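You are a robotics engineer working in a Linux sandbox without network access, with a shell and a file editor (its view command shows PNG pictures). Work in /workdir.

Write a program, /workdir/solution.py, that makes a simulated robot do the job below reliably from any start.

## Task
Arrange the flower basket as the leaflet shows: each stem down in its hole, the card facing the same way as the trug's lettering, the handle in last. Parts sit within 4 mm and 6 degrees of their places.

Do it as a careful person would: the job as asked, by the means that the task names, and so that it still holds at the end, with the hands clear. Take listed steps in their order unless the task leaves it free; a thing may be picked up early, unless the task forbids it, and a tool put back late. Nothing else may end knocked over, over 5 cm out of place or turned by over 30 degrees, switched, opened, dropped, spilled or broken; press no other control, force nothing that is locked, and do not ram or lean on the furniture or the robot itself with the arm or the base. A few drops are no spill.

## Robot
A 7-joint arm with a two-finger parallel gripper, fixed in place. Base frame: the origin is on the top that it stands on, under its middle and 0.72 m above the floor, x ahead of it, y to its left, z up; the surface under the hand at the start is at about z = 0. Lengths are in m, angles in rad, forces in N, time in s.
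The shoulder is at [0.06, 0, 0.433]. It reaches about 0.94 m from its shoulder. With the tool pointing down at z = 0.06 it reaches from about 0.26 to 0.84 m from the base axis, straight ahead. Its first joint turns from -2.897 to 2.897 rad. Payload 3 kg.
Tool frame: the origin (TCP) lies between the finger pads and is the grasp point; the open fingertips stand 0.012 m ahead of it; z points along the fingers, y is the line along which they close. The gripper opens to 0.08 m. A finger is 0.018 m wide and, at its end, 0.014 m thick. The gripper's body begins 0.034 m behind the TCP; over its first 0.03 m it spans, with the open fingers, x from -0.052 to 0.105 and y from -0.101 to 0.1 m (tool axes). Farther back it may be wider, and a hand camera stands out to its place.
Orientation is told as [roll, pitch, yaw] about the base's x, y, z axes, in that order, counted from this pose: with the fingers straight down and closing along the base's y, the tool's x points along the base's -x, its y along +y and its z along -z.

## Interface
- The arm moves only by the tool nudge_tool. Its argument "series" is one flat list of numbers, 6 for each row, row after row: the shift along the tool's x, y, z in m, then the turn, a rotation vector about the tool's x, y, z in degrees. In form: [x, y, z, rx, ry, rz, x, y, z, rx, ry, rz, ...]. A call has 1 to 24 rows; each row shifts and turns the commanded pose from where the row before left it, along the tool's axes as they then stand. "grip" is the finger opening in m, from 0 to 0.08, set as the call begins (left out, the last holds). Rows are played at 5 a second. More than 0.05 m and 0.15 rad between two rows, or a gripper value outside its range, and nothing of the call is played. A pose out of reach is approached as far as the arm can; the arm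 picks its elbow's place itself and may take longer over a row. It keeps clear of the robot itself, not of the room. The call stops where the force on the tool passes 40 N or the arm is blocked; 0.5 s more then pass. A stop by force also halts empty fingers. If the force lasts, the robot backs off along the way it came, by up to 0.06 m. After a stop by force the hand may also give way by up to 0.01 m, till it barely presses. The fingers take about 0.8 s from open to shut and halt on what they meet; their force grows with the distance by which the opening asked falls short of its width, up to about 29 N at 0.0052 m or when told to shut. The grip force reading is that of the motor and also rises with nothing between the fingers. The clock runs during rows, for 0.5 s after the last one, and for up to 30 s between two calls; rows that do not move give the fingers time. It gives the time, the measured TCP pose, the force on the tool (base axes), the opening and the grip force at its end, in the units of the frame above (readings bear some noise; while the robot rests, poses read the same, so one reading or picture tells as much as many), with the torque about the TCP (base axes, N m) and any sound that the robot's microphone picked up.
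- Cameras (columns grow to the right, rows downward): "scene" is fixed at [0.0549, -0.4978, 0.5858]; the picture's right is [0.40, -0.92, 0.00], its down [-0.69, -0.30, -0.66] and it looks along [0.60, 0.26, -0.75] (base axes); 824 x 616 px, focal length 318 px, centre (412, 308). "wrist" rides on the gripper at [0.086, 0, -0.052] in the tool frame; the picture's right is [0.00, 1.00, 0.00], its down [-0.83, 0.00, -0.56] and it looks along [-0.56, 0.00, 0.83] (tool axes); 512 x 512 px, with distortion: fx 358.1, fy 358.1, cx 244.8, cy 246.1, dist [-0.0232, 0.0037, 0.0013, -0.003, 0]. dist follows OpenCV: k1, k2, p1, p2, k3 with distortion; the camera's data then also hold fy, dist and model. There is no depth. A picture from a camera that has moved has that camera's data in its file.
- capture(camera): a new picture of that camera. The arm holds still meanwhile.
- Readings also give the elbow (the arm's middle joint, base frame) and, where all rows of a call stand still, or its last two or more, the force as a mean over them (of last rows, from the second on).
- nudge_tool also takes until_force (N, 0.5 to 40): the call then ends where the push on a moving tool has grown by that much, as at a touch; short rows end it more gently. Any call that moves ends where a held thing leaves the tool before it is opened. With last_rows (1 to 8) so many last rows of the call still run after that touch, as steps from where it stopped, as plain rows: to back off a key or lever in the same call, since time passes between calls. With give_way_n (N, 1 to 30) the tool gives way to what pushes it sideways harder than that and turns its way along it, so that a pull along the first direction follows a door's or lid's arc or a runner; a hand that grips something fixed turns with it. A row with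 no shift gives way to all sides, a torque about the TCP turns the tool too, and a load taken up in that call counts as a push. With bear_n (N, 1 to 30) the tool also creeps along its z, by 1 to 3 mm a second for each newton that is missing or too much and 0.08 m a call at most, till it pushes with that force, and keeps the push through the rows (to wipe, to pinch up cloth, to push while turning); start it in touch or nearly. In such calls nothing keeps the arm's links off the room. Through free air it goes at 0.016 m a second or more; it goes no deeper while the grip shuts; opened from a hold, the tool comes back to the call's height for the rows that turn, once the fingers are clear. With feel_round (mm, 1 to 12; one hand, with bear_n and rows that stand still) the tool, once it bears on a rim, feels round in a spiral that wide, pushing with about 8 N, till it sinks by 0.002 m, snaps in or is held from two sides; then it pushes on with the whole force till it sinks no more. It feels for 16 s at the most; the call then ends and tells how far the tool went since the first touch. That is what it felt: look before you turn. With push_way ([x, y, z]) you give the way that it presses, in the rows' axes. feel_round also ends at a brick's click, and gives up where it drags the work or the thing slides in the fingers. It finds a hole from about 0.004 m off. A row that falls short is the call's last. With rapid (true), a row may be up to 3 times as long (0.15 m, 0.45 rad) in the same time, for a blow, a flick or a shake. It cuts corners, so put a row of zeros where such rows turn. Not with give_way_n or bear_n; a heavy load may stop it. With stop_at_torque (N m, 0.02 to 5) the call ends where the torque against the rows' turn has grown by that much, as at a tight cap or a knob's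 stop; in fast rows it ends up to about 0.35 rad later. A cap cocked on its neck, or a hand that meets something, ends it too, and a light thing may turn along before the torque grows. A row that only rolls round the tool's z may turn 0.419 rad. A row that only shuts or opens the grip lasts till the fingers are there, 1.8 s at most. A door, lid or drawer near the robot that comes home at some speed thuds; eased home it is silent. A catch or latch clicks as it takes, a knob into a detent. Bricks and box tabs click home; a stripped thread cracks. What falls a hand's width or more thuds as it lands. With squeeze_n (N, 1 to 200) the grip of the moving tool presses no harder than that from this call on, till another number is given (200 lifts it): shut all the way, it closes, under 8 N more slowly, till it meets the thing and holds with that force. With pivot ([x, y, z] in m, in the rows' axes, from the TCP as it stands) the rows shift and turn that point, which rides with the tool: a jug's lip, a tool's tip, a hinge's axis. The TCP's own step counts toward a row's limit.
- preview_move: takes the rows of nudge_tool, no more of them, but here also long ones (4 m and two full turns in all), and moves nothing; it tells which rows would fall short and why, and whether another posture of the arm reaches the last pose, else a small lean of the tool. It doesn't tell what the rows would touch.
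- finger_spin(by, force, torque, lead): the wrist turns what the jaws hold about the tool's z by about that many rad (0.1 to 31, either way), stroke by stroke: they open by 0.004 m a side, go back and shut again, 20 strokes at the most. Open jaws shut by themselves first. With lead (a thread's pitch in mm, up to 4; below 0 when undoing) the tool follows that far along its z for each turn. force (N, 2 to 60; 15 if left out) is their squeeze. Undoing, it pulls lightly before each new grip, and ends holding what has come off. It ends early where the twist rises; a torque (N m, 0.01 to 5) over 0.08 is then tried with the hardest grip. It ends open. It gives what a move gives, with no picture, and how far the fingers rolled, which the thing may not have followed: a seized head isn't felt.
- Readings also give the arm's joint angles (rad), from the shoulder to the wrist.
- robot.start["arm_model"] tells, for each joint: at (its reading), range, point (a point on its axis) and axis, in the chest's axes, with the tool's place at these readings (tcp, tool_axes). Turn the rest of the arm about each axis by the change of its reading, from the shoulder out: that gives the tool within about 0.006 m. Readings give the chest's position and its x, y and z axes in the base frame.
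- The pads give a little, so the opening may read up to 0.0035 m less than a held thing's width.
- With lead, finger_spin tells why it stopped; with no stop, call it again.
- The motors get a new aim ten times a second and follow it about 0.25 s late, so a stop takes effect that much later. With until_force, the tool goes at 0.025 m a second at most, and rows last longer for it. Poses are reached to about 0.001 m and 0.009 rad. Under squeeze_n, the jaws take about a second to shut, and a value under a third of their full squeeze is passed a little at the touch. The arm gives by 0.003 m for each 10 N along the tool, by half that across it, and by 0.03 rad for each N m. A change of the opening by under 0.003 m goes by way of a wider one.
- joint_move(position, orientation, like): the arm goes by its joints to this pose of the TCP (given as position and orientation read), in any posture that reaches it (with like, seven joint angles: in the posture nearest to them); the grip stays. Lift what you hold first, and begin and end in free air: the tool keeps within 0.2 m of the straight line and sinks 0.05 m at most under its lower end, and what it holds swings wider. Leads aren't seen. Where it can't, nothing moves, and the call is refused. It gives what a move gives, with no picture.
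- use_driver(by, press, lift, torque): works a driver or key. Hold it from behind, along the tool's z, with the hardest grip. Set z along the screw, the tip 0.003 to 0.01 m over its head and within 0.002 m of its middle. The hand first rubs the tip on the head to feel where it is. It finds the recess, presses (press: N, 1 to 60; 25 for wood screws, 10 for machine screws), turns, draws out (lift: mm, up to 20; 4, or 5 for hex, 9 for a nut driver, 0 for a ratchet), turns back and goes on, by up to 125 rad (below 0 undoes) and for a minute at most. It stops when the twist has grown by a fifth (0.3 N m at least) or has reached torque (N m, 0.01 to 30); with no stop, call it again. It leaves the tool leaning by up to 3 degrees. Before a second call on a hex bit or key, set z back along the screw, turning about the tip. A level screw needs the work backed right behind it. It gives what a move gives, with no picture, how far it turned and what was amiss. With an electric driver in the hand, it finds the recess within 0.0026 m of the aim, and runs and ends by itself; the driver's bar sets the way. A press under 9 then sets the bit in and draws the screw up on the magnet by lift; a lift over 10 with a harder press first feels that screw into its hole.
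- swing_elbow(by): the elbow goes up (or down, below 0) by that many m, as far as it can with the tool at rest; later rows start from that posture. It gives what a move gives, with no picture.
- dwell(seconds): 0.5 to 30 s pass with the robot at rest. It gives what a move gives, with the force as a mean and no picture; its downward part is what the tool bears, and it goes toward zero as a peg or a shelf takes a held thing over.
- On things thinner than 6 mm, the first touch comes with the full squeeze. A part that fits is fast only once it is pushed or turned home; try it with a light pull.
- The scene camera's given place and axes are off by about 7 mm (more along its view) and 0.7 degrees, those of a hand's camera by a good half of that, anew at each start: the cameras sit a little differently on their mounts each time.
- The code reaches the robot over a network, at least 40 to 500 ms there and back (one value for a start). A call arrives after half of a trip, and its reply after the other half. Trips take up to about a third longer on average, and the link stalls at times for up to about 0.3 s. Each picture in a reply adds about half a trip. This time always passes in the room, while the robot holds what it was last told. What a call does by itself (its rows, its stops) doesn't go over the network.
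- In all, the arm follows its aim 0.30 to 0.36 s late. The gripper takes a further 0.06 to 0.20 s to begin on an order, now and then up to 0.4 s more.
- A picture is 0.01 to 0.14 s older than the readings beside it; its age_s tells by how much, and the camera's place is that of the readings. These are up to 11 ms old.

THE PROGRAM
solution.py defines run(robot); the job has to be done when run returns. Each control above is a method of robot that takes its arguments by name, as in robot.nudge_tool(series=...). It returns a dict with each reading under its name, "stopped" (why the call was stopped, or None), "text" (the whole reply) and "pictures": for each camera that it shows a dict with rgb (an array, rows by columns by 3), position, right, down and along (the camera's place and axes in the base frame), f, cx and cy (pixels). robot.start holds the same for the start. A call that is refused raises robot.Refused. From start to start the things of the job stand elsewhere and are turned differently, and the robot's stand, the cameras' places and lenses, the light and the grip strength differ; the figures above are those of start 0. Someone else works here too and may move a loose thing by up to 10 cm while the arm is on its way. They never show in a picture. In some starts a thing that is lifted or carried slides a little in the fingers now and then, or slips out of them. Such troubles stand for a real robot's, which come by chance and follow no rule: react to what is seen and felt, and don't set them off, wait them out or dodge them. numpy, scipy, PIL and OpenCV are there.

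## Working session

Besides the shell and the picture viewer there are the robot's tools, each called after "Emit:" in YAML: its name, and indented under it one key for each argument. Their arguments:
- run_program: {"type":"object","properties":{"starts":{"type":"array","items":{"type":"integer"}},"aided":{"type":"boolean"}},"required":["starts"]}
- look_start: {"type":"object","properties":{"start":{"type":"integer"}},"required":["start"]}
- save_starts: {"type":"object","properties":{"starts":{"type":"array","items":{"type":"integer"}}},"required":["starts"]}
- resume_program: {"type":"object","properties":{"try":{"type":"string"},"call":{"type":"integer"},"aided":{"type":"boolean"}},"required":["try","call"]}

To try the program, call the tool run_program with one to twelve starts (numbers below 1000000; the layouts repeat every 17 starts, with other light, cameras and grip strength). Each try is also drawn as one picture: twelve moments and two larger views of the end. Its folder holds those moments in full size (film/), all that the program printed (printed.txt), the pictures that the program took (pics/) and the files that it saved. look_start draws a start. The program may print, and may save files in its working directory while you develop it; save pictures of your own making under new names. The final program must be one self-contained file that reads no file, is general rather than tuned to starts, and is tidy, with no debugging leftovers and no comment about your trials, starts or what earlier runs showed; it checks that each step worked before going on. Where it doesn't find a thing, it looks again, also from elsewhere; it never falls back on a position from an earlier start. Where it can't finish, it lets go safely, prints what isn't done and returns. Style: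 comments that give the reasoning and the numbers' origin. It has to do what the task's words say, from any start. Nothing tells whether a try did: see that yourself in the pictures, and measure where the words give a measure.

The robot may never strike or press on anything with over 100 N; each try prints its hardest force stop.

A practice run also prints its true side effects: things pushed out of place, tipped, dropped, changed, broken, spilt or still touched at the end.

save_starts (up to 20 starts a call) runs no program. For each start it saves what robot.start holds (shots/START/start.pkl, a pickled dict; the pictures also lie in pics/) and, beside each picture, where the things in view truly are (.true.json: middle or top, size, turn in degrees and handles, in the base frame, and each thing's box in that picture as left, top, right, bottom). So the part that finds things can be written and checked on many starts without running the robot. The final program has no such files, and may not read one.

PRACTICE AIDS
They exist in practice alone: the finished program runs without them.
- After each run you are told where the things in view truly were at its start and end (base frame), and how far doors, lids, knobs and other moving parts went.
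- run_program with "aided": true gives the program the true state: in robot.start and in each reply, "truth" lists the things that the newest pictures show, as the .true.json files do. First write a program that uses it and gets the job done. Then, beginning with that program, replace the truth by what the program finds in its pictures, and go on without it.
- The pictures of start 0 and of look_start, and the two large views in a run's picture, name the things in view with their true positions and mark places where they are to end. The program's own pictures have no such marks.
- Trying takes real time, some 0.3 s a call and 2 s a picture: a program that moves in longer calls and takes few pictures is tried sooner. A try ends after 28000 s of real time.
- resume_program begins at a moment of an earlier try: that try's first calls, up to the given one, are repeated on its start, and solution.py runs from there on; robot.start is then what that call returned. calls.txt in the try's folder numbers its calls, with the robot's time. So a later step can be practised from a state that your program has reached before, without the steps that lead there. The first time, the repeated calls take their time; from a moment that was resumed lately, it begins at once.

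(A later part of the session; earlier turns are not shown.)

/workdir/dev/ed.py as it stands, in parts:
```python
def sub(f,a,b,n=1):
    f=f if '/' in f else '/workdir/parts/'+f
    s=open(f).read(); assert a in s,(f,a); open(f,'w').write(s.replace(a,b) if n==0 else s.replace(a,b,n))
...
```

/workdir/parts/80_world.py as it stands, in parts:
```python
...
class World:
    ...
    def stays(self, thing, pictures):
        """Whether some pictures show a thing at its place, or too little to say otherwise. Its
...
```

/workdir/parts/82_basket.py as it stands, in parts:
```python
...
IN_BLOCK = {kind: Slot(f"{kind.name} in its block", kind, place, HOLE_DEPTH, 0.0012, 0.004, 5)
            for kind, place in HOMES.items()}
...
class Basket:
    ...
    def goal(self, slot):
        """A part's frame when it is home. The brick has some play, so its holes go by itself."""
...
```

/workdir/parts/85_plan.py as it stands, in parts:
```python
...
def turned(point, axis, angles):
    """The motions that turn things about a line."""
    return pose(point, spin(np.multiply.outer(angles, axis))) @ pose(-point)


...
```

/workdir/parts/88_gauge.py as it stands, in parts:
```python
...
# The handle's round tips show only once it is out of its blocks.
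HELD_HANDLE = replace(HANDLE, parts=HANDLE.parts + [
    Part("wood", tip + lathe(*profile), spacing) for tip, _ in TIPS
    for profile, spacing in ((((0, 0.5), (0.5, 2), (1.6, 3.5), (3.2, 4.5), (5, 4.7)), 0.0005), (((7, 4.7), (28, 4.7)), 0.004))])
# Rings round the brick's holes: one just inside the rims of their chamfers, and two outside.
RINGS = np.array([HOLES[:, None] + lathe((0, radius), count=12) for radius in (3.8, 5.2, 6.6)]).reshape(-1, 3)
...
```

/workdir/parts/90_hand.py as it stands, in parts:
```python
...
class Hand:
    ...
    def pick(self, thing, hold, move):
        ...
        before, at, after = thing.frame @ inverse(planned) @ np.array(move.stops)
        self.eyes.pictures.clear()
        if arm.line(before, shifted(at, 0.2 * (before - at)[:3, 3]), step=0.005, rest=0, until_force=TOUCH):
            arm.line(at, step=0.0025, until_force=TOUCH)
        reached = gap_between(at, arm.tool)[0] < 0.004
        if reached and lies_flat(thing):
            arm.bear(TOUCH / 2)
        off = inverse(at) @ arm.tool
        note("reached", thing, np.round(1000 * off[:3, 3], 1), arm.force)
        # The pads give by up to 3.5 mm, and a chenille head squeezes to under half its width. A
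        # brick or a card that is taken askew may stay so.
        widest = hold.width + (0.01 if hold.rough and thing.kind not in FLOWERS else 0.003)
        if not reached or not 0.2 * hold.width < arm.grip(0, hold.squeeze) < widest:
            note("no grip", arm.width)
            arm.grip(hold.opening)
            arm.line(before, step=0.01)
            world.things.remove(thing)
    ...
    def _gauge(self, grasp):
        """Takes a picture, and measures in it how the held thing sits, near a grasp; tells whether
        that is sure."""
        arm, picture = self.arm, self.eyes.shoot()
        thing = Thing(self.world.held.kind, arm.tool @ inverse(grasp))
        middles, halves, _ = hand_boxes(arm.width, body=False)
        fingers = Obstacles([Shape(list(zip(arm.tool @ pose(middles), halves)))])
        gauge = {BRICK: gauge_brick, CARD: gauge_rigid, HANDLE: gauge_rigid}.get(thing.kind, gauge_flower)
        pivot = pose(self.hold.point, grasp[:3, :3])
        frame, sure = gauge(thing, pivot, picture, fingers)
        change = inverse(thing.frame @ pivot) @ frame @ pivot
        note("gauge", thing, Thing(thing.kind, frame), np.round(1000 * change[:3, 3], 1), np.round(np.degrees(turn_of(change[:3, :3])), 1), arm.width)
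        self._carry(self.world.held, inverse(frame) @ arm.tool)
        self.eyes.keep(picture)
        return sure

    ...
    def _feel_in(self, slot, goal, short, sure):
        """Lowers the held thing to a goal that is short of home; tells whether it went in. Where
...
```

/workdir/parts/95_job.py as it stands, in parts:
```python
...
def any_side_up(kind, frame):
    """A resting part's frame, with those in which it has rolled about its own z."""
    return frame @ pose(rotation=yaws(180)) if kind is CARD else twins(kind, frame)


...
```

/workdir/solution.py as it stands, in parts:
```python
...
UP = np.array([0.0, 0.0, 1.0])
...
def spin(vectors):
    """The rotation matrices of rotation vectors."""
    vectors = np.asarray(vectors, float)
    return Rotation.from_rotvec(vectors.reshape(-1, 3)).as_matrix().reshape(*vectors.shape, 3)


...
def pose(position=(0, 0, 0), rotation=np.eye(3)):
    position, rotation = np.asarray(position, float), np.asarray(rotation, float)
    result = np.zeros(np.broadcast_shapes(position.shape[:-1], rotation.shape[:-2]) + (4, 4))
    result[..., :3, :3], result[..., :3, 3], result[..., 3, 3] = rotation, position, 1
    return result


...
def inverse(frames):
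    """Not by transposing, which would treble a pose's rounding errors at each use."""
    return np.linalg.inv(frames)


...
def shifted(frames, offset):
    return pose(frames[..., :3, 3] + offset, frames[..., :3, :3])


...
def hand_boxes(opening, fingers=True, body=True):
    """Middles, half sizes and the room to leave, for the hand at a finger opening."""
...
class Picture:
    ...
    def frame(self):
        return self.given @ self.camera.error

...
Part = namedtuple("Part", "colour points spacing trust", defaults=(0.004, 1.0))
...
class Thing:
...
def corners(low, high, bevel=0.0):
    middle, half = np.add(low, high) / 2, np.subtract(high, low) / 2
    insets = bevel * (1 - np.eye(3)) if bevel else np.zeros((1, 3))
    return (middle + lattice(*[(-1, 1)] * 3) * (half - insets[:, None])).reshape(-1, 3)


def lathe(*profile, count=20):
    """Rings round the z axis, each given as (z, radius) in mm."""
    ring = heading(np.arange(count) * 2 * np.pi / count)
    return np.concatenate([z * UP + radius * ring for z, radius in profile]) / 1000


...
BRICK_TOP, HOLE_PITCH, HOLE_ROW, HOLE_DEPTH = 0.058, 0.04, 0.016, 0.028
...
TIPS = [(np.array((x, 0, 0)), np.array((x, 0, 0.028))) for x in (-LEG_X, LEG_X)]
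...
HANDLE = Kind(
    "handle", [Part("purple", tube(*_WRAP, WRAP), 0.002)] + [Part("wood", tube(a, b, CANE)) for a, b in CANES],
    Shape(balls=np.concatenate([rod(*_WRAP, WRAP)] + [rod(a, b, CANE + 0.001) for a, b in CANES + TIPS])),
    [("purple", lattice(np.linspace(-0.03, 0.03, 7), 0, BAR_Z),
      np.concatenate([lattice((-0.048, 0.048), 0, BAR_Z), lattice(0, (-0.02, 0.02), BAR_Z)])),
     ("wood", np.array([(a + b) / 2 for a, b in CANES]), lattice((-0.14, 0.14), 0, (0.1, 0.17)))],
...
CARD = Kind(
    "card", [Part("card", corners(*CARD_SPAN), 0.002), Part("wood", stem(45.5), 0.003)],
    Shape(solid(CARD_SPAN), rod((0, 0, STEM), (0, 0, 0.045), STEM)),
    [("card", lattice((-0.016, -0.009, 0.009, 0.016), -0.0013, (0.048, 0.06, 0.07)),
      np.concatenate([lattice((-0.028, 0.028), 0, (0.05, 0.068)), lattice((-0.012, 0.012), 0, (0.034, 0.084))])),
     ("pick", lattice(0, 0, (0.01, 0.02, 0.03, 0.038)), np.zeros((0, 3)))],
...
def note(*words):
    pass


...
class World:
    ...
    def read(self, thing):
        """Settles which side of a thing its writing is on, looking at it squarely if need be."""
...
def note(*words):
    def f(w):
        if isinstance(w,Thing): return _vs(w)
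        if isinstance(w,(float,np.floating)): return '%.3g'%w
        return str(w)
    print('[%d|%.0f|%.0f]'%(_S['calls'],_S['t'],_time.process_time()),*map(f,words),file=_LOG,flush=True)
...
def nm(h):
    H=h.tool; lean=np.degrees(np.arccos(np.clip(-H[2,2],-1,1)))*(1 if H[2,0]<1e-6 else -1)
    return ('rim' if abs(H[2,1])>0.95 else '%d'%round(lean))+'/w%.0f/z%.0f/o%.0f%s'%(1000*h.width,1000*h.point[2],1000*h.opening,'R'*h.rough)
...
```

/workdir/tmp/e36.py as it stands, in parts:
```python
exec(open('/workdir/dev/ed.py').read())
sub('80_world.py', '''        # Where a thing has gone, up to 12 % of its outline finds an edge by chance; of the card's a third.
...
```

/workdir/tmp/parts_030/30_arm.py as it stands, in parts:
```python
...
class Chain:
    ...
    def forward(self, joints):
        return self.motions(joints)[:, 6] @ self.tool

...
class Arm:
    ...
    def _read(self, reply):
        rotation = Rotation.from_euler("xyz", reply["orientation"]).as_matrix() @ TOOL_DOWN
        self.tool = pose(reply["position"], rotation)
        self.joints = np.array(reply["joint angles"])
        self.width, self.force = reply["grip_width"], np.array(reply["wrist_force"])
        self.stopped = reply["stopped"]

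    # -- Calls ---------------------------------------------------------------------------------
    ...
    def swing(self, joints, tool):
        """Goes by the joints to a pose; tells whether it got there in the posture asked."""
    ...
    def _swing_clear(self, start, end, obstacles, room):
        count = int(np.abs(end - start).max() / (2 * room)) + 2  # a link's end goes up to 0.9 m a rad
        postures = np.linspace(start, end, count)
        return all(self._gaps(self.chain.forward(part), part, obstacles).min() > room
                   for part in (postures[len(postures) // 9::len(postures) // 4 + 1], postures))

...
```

```bash
cd /workdir; cat > dev/final.py <<'EOF'
"""parts -> solution.py without note() calls; reports unused names and long lines"""
import ast,glob,re,collections
src=''.join(open(f).read() for f in sorted(glob.glob('/workdir/parts/*.py')))
tree=ast.parse(src); drop=set()
def is_note(v): return isinstance(v,ast.Call) and getattr(v.func,'id','')=='note' or isinstance(v,ast.IfExp) and is_note(v.body)
for n in ast.walk(tree):
    if isinstance(n,ast.Expr) and is_note(n.value): drop|=set(range(n.lineno,n.end_lineno+1))
    if isinstance(n,ast.FunctionDef) and n.name=='note': drop|=set(range(n.lineno,n.end_lineno+3))
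out=''.join(l for i,l in enumerate(src.splitlines(True),1) if i not in drop)
tree=ast.parse(out); open('/workdir/solution.py','w').write(out)
loads=collections.Counter(n.id for n in ast.walk(tree) if isinstance(n,ast.Name) and isinstance(n.ctx,ast.Load))
attrs=collections.Counter(n.attr for n in ast.walk(tree) if isinstance(n,ast.Attribute) and isinstance(n.ctx,ast.Load))
for n in tree.body:
    names=[n.name] if isinstance(n,(ast.FunctionDef,ast.ClassDef)) else [a.asname or a.name for a in n.names] if isinstance(n,(ast.Import,ast.ImportFrom)) else [x.id for t in getattr(n,'targets',[]) for x in ast.walk(t) if isinstance(x,ast.Name)]
    for x in names:
        if not loads[x] and x!='run': print('unused global',x)
for n in ast.walk(tree):
    if isinstance(n,ast.ClassDef):
        for m in n.body:
            if isinstance(m,ast.FunctionDef) and not attrs[m.name] and not m.name.startswith('__'): print('unused method',n.name,m.name)
    if isinstance(n,ast.Attribute) and isinstance(n.ctx,ast.Store) and not attrs[n.attr]: print('unused attr',n.attr,n.lineno)
    if isinstance(n,ast.FunctionDef):
        L={x.id for x in ast.walk(n) if isinstance(x,ast.Name) and isinstance(x.ctx,ast.Load)}
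        S={x.id for x in ast.walk(n) if isinstance(x,ast.Name) and isinstance(x.ctx,ast.Store)}|{a.arg for a in n.args.args}
        for x in S-L-{'_','self'}: print('unused local',n.name,x)
lines=out.splitlines()
print(len(lines),'lines; long:',[(i,len(l)) for i,l in enumerate(lines,1) if len(l)>120])
assert 'note(' not in out and 'nm(' not in out
EOF
python3 dev/final.py; awk 'length>120{print FILENAME":"FNR": "$0}' parts/*.py | grep -v "note("; cat parts/50_table.py parts/60_look.py parts/75_room.py; sed -n 75,125p parts/40_picture.py
```

```text
unused local _gauge change
unused attr force 433
2998 lines; long: [(643, 122), (676, 127), (704, 126), (936, 125), (1636, 121), (1697, 123), (1961, 121), (2093, 122), (2248, 129), (2251, 125), (2387, 128), (2394, 126), (2705, 127), (2723, 140), (2852, 123), (2858, 126)]
parts/30_arm.py:353:             yield from ((out, into) for out, into in pairs if self._swing_clear(out.joints, into.joints, obstacles, room))
parts/30_arm.py:387:                 stops = [*out.stops, *self.chain.forward(np.linspace(out.joints, into.joints, count))[1:-1], *into.stops[::-1]]
parts/30_arm.py:416:             arrived = all(self._thread(to, obstacles) if posture is None else self.swing(posture, to) for posture, to in legs)
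parts/60_look.py:31:         fingers = [corners(middle - half, middle + half) for middle, half, _ in zip(*hand_boxes(self.arm.width, body=False))]
parts/80_world.py:109:             return own ** 2 @ thing.kind.end_on + 0.5 * (thing.kind is CARD) * own[:, 1] + 0.8 * (1 - directions[:, 2]) \
parts/80_world.py:170:             trials.append(((match.found - 0.3) * match.in_view + 0.2 * fit + bonus, match.found, fit, doubts, thing.frame))
parts/82_basket.py:31: STANDS = {CARD: [STEPS[1]._replace(name="card in its hole, facing any way"), IN_BLOCK[CARD]], HANDLE: [IN_BLOCK[HANDLE]]}
parts/85_plan.py:52:             for x in (0, -0.025, 0.025, -0.05, 0.05, -0.07, 0.07) for z, depth in ((0.054, 0), (0.054, 0.007), (0.046, 0))
parts/85_plan.py:207:             tools = turned(thing.frame[:3, 3] + HOLE_DEPTH / 2 * UP, thing.frame[:3, 1], (-0.07, 0.07)) @ thing.frame @ hold.tool
parts/85_plan.py:210:             tools = shifted(turned(point, thing.frame[:3, 0], angle), (0.012 - 0.027 * abs(angle)) * UP) @ frames @ hold.tool
parts/88_gauge.py:16:     for profile, spacing in ((((0, 0.5), (0.5, 2), (1.6, 3.5), (3.2, 4.5), (5, 4.7)), 0.0005), (((7, 4.7), (28, 4.7)), 0.004))])
parts/88_gauge.py:23:     return frame @ pivot @ pose(slides[:, None] * pivot[2, :3] * (1, 0, 1), spin(turns[:, None] * (0, 1, 0))) @ inverse(pivot)
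parts/90_hand.py:214:             if (basket.stays(self.eyes.pictures) or attempt) and self._feel_in(slot, basket.goal(slot) @ own, own[2, 3], sure):
parts/90_hand.py:233:                 for way, step, rest in ((clear + 0.006, 0.001, 0), (slot.depth - short - 0.006, 0.002, 1), (0.007, 0.001, 1))[:2 + probing]:
parts/95_job.py:97:             costs = np.where((free > 0.015) & (gaps > 0.008), 15 * (0.06 - free) + 20 * np.maximum(0.03 - gaps, 0), np.inf)
parts/95_job.py:103:                 goals += list(any_side_up(kind, shifted(frames[own[best]], height * UP) @ pose(rotation=spin((slant, 0, 0)))))

# ---------------------------------------------------------------------------------------------
# A first, rough map: where on the table there are things at all.
# ---------------------------------------------------------------------------------------------

CELL = 0.01
_LINE = np.arange(-1.1, 1.1, CELL)
GROUND = np.stack([*np.meshgrid(_LINE, _LINE, indexing="ij"), np.zeros((len(_LINE),) * 2)], -1)


def disc(radius):
    return cv2.getStructuringElement(cv2.MORPH_ELLIPSE, (2 * radius + 1,) * 2)


def coloured_ground(picture):
    """The cells of GROUND under big coloured things that have dark, grey table round them.
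    That leaves out the leaflet's prints and whatever lies on the wooden table next door."""
    places = GROUND + 0.02 * UP
    pixels, way = picture.pixels(places), picture.eye - places
    seen = picture.shows(pixels) & (norm(way[..., :2]) < 2.2 * way[..., 2]) & (norm(GROUND) < 1.0)
    _, saturation, value = cv2.split(cv2.cvtColor(255 * picture.sample(picture.balanced(), pixels), cv2.COLOR_RGB2HSV))
    coloured = seen & (saturation > 0.27) & (value > 20)
    labels, count = ndimage.label(cv2.morphologyEx(coloured.astype(np.uint8), cv2.MORPH_OPEN, disc(2)))
    found = np.zeros_like(seen)
    for index in range(1, count + 1):
        blob = (labels == index).astype(np.uint8)
        rim = seen & (cv2.dilate(blob, disc(4)) > cv2.dilate(blob, disc(1)))
        dark = (saturation[rim] < 0.27) & (value[rim] < 1.1 * np.percentile(value[blob > 0], 80))
        if 0.007 < blob.sum() * CELL ** 2 < 0.25 and dark.sum() > 0.58 * rim.sum():
            found |= blob > 0
    return found


def fence(corners):
    """Walls round the convex hull of places known to be inside the room."""
    hull = cv2.convexHull(np.asarray(corners, np.float32)[:, :2].copy())
    hull = cv2.approxPolyDP(hull, 0.015, True)[:, 0].astype(float)
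    walls = []
    for a, b in zip(hull, np.roll(hull, -1, 0)):
        out = unit((b[1] - a[1], a[0] - b[0]))
        out *= np.sign(out @ (a - hull.mean(0)))
        walls.append(box(flat_pose(*a, np.arctan2(out[1], out[0])), (0, -3, -1), (1, 3, 2)))
    return Shape(walls)



# ---------------------------------------------------------------------------------------------
# Looking: bringing the hand's camera to where it sees a place.
# ---------------------------------------------------------------------------------------------


class Eyes:
    """Takes pictures, and keeps those of the hand's camera."""

    def __init__(self, robot, arm):
        self.robot, self.arm, self.pictures = robot, arm, []
        self.wrist, self.scene = Camera(), Camera()
        self.held = []  # the convex parts of what the hand holds, in the tool's axes
        self.first = Picture(robot.start["pictures"]["wrist"], Camera())
        self.mount = inverse(arm.tool) @ self.first.given

    def in_view(self, tool, points):
        """The share of some points that the hand's camera would have in view at a pose."""
        moved = carry(self.first.given @ inverse(tool @ self.mount), points)
        return self.first.shows(self.first.pixels(moved)).mean()

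    def overview(self):
        return Picture(self.robot.capture(camera="scene")["pictures"]["scene"], self.scene)

    def shoot(self):
        return Picture(self.robot.capture(camera="wrist")["pictures"]["wrist"], self.wrist)

    def keep(self, picture):
        """Keeps the picture just taken as one of the table: the fingers and what they hold are left out."""
        fingers = [corners(middle - half, middle + half) for middle, half, _ in zip(*hand_boxes(self.arm.width, body=False))]
        for points in fingers + self.held:
            picture.blank(carry(self.arm.tool, points))
        self.pictures.append(picture)
        return picture

    def snap(self):
        return self.keep(self.shoot())

    def look(self, target, directions, costs, distances, obstacles, height):
        """A picture of target from one of the directions, each with its cost, and from one of the
        distances, the first being best; None if the arm gets to none of them."""
        eyes = target + np.multiply.outer(distances, directions).reshape(-1, 3)
        cost = np.add.outer(0.25 * np.arange(len(distances)), costs).ravel()
        along = unit(target - eyes)
        right = unit(np.cross(along, (0.6, 0.8, 0.01)))
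        axes = np.stack([right, np.cross(along, right), along], -1)
        rolls = spin(np.arange(12)[:, None] * np.pi / 6 * UP)
        tools = (pose(eyes[:, None], axes[:, None] @ rolls) @ inverse(self.mount)).reshape(-1, 4, 4)
        # Poses with the fingers pointing down are the easiest on the arm's wrist.
        cost = np.repeat(cost, len(rolls)) + 0.5 * (1 + tools[:, 2, 2]) \
            + 0.05 * gap_between(self.arm.aim, tools)[1]
        return self.snap() if self.arm.go_to_any(tools, cost, obstacles, height) else None


# ---------------------------------------------------------------------------------------------
# The room: the walls, and the table next door.
# ---------------------------------------------------------------------------------------------

SKEW = 0.07  # rad by which the leaflet may stand askew of the walls


def beyond(frame, half, height):
    """All that lies past a line along frame's x, on its +y side. The line's direction is unsure,
    so it bends inward from half a length either side of the origin."""
    return [box(frame @ flat_pose(side * half, 0, -side * SKEW), (-3, 0, -1), (3, 1, height))
            for side in (-1, 1)]


def table_side(pictures, frame, first):
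    """Walks outward along frame's y, from first on, till the table's grey ends or no picture shows
    more of it. Returns how far that is, and whether something coloured lies beyond."""
    offsets = np.arange(first - 0.02, first + 0.9, 0.01)
    places = carry(frame, lattice(np.linspace(-0.3, 0.3, 31), offsets, 0)).reshape(31, -1, 3)
    steps, tints, count = (np.zeros((31, len(offsets) - 4)) for _ in range(3))
    for picture in pictures:
        pixels = picture.pixels(places)
        shades, seen = np.log(picture.sample(picture.balanced(), pixels) + 1e-3), picture.shows(pixels)
        both = seen[:, 4:] & seen[:, :-4]
        steps += both * (shades[:, 4:] - shades[:, :-4]).max(-1)
        tints += both * np.ptp(shades[:, 4:], axis=-1)
        count += both
    # Over 40 mm the table's own shade changes by under 10 %; wall and wood are brighter by 25 %.
    edge, shown = steps > 0.2 * count + 1e-9, (count > 0).sum(0)
    ends = (edge.sum(0) > 0.6 * shown) | (shown < 8)
    end = ends.argmax() if ends.any() else len(ends) - 1
    coloured = (tints > 0.3 * count + 1e-9)[:, end:end + 5].sum() > 0.4 * shown[end:end + 5].sum()
    return offsets[end + 2], coloured


def room(leaflet, inside, pictures):
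    """The leaflet stands against the back wall. Past each side of the table there is either
    another wall or, if it is coloured, a table with things up to 60 mm high on it."""
    boxes = beyond(leaflet @ pose((0, LEAFLET_DEPTH, 0)), 0.1, 2)
    for side in (-1, 1):
        frame = leaflet @ flat_pose(0, -0.15, side * np.pi / 2)
        first = carry(inverse(frame), inside)[:, 1].max()
        offset, coloured = table_side(pictures, frame, first + 0.01)
        boxes += beyond(frame @ pose((0, offset, 0)), 0.1, 0.06 if coloured else 2)
    return Shape(boxes)
        along = self.frame[:3, 2]
        ahead = points + np.maximum(0.01 - (points - self.eye) @ along, 0)[:, None] * along
        hull = cv2.convexHull(self.pixels(ahead).round().astype(np.int32))
        cv2.fillConvexPoly(self.clear, hull, 0)
        cv2.polylines(self.clear, [hull], True, 0, 8)

    def shows(self, pixels):
        return self.sample(self.clear, pixels) > 0.99

    @staticmethod
    def sample(image, pixels):
        """An image's values between its pixels, with 255 as 1; 0 outside it."""
        count = pixels.size // 2
        rows = np.zeros((count // 4096 + 1, min(count + 1, 4096), 2), np.float32)  # remap's size limit
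        rows.reshape(-1, 2)[:count] = pixels.reshape(-1, 2)
        values = cv2.remap(image, rows, None, cv2.INTER_LINEAR).reshape(-1, *image.shape[2:])
        return values[:count].reshape(pixels.shape[:-1] + image.shape[2:]) / np.float32(255)

    def balanced(self):
        """The picture without its colour cast, smoothed just enough to quiet the grain."""
        return cv2.GaussianBlur(self.rgb * self.camera.balance.astype(np.float32), (0, 0), 0.7) + 3

    def mask(self, colour):
        """How well each pixel fits a colour, from 0 to 255."""
        if not self.masks:
            rgb = self.balanced()
            hue, saturation, value = cv2.split(cv2.cvtColor(rgb, cv2.COLOR_RGB2HSV))
            fits = {name: ramp(-np.abs((hue - middle + 180) % 360 - 180), -off, 6)
                    * ramp(saturation, least, 0.1) * ramp(-saturation, -most, 0.1)
                    for name, (middle, off, least, most) in COLOURS.items()}
            # A thin stem blurs into its ground. Grey, wood and the trug's blue all have their
            # green halfway between their red and blue, so any more than that is the stem's.
            fits["green"] *= ramp(1 - (rgb[..., 0] + rgb[..., 2]) / (2 * rgb[..., 1]), 0.11, 0.1)
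            # The light varies more than twofold over the table, so paper and petals are told by
            # being greyish and brighter than what is round them, or by lying on wood.
            around = cv2.blur(cv2.erode(cv2.blur(value, (7, 7)), np.ones((15, 15))), (51, 51))
            bright = ramp(value / around + 0.5 * cv2.blur(fits["wood"], (41, 41)), 1.5, 0.3)
            fits["pale"] = bright * ramp(-saturation, -0.3, 0.07) * (1 - fits["blue"]) * (1 - fits["green"])
            # In the shade the card is as dark as the table, but it stays cream: its green is 10 to
            # 28 % over its blue, and its red is 5 % less than that of wood with the same share.
            red, green, blue = cv2.split(np.log(cv2.GaussianBlur(rgb, (0, 0), 0.8)))
            cream = ramp(-np.abs(green - blue - 0.195), -0.12, 0.04) * ramp(red - green, 0.02, 0.03) \
                * ramp(0.48 * (green - blue) - (red - green), -0.045, 0.025)
            paper = np.maximum(cream, fits["pale"] * ramp(-saturation, -0.22, 0.06))
            fits["card"] = cv2.morphologyEx(paper, cv2.MORPH_CLOSE, disc(2))
            # Its pick is a thin line that is browner than its ground, even where that is the board.
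            fits["pick"] = fits["wood"] * ramp(cv2.morphologyEx(red - blue, cv2.MORPH_TOPHAT, disc(5)), 0.07, 0.06)
            self.masks = {name: (255 * fit).astype(np.uint8) for name, fit in fits.items()}
        return self.masks[colour]
```

```bash
cd /workdir; cat > tmp/e37.py <<'EOF'
exec(open('/workdir/dev/ed.py').read())
sub('30_arm.py','''            yield from ((out, into) for out, into in pairs if self._swing_clear(out.joints, into.joints, obstacles, room))
''','''            yield from ((out, into) for out, into in pairs
                        if self._swing_clear(out.joints, into.joints, obstacles, room))
''',1)
sub('30_arm.py','''                stops = [*out.stops, *self.chain.forward(np.linspace(out.joints, into.joints, count))[1:-1], *into.stops[::-1]]
''','''                between = self.chain.forward(np.linspace(out.joints, into.joints, count))[1:-1]
                stops = [*out.stops, *between, *into.stops[::-1]]
''',1)
sub('30_arm.py','''else self.swing(posture, to) for posture, to in legs)
''','''else self.swing(posture, to)
                          for posture, to in legs)
''',1)
sub('30_arm.py','''        self.width, self.force = reply["grip_width"], np.array(reply["wrist_force"])
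        self.stopped = reply["stopped"]
''','''        self.width, self.stopped = reply["grip_width"], reply["stopped"]
''',1)
sub('60_look.py','''        fingers = [corners(middle - half, middle + half) for middle, half, _ in zip(*hand_boxes(self.arm.width, body=False))]
        for points in fingers + self.held:
''','''        middles, halves, _ = hand_boxes(self.arm.width, body=False)
        for points in [*map(corners, middles - halves, middles + halves), *self.held]:
''',1)
sub('80_world.py','''            return own ** 2 @ thing.kind.end_on + 0.5 * (thing.kind is CARD) * own[:, 1] + 0.8 * (1 - directions[:, 2]) \\
                + 4 * screens''','''            return own ** 2 @ thing.kind.end_on + 0.5 * (thing.kind is CARD) * own[:, 1] \\
                + 0.8 * (1 - directions[:, 2]) + 4 * screens''',1)
sub('80_world.py','''            trials.append(((match.found - 0.3) * match.in_view + 0.2 * fit + bonus, match.found, fit, doubts, thing.frame))
''','''            merit = (match.found - 0.3) * match.in_view + 0.2 * fit + bonus
            trials.append((merit, match.found, fit, doubts, thing.frame))
''',1)
sub('82_basket.py','''IN_BLOCK[CARD]], HANDLE: [IN_BLOCK[HANDLE]]}''','''IN_BLOCK[CARD]],
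          HANDLE: [IN_BLOCK[HANDLE]]}''',1)
sub('85_plan.py','''-0.07, 0.07) for z, depth in''','''-0.07, 0.07)
            for z, depth in''',1)
sub('85_plan.py','''            tools = turned(thing.frame[:3, 3] + HOLE_DEPTH / 2 * UP, thing.frame[:3, 1], (-0.07, 0.07)) @ thing.frame @ hold.tool
''','''            tipped = turned(thing.frame[:3, 3] + HOLE_DEPTH / 2 * UP, thing.frame[:3, 1], (-0.07, 0.07))
            tools = tipped @ thing.frame @ hold.tool
''',1)
sub('85_plan.py','''            tools = shifted(turned(point, thing.frame[:3, 0], angle), (0.012 - 0.027 * abs(angle)) * UP) @ frames @ hold.tool
''','''            tipped = shifted(turned(point, thing.frame[:3, 0], angle), (0.012 - 0.027 * abs(angle)) * UP)
            tools = tipped @ frames @ hold.tool
''',1)
sub('88_gauge.py','''HELD_HANDLE = replace(HANDLE, parts=HANDLE.parts + [
    Part("wood", tip + lathe(*profile), spacing) for tip, _ in TIPS
    for profile, spacing in ((((0, 0.5), (0.5, 2), (1.6, 3.5), (3.2, 4.5), (5, 4.7)), 0.0005), (((7, 4.7), (28, 4.7)), 0.004))])
''','''_TIP, _SHANK = lathe((0, 0.5), (0.5, 2), (1.6, 3.5), (3.2, 4.5), (5, 4.7)), lathe((7, 4.7), (28, 4.7))
HELD_HANDLE = replace(HANDLE, parts=HANDLE.parts + [
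    Part("wood", tip + points, spacing) for tip, _ in TIPS for points, spacing in ((_TIP, 0.0005), (_SHANK, 0.004))])
''',1)
sub('88_gauge.py','''    return frame @ pivot @ pose(slides[:, None] * pivot[2, :3] * (1, 0, 1), spin(turns[:, None] * (0, 1, 0))) @ inverse(pivot)
''','''    slips = pose(slides[:, None] * pivot[2, :3] * (1, 0, 1), spin(turns[:, None] * (0, 1, 0)))
    return frame @ pivot @ slips @ inverse(pivot)
''',1)
sub('90_hand.py','''            if (basket.stays(self.eyes.pictures) or attempt) and self._feel_in(slot, basket.goal(slot) @ own, own[2, 3], sure):
''','''            ready = basket.stays(self.eyes.pictures) or attempt
            if ready and self._feel_in(slot, basket.goal(slot) @ own, own[2, 3], sure):
''',1)
sub('90_hand.py','''                for way, step, rest in ((clear + 0.006, 0.001, 0), (slot.depth - short - 0.006, 0.002, 1), (0.007, 0.001, 1))[:2 + probing]:
''','''                # Slowly past the chamfer, faster down the hole and, to probe, slowly onto its bottom.
                stages = (clear + 0.006, 0.001, 0), (slot.depth - short - 0.006, 0.002, 1), (0.007, 0.001, 1)
                for way, step, rest in stages[:2 + probing]:
''',1)
sub('90_hand.py','''        change = inverse(thing.frame @ pivot) @ frame @ pivot
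        note("gauge", thing, Thing(thing.kind, frame), np.round(1000 * change[:3, 3], 1),''','''        note("gauge", thing, Thing(thing.kind, frame), np.round(1000 * (change := inverse(thing.frame @ pivot) @ frame @ pivot)[:3, 3], 1),''',1)
sub('90_hand.py',', arm.force','',2)
sub('95_job.py','''            costs = np.where((free > 0.015) & (gaps > 0.008), 15 * (0.06 - free) + 20 * np.maximum(0.03 - gaps, 0), np.inf)
''','''            costs = 15 * (0.06 - free) + 20 * np.maximum(0.03 - gaps, 0)
            costs[(free < 0.015) | (gaps < 0.008)] = np.inf
''',1)
sub('95_job.py','''                goals += list(any_side_up(kind, shifted(frames[own[best]], height * UP) @ pose(rotation=spin((slant, 0, 0)))))
''','''                frame = shifted(frames[own[best]], height * UP) @ pose(rotation=spin((slant, 0, 0)))
                goals += list(any_side_up(kind, frame))
''',1)
sub('30_arm.py','\n# ---------------------------------------------------------------------------------------------\n# The arm: its kin','\n\n# ---------------------------------------------------------------------------------------------\n# The arm: its kin',1)
EOF
python3 tmp/e37.py; python3 - <<'EOF'
import re
s=open('/workdir/parts/50_table.py').read().rstrip('\n')+'\n'; open('/workdir/parts/50_table.py','w').write(s)
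EOF
python3 dev/final.py; grep -n "force" dev/x_log.py | head; python3 - <<'EOF'
import re
s=open('/workdir/solution.py').read()
print('triple blanks',len(re.findall(r'\n\n\n\n',s)), 'single before banner', len(re.findall(r'[^\n]\n\n# -----',s)))
EOF
cp -r parts tmp/parts_032
```

```text
3010 lines; long: []
41:            if o.get('stopped'): note('  stopped',name,str(o['stopped'])[:90],o.get('wrist_force'))
triple blanks 0 single before banner 1
```

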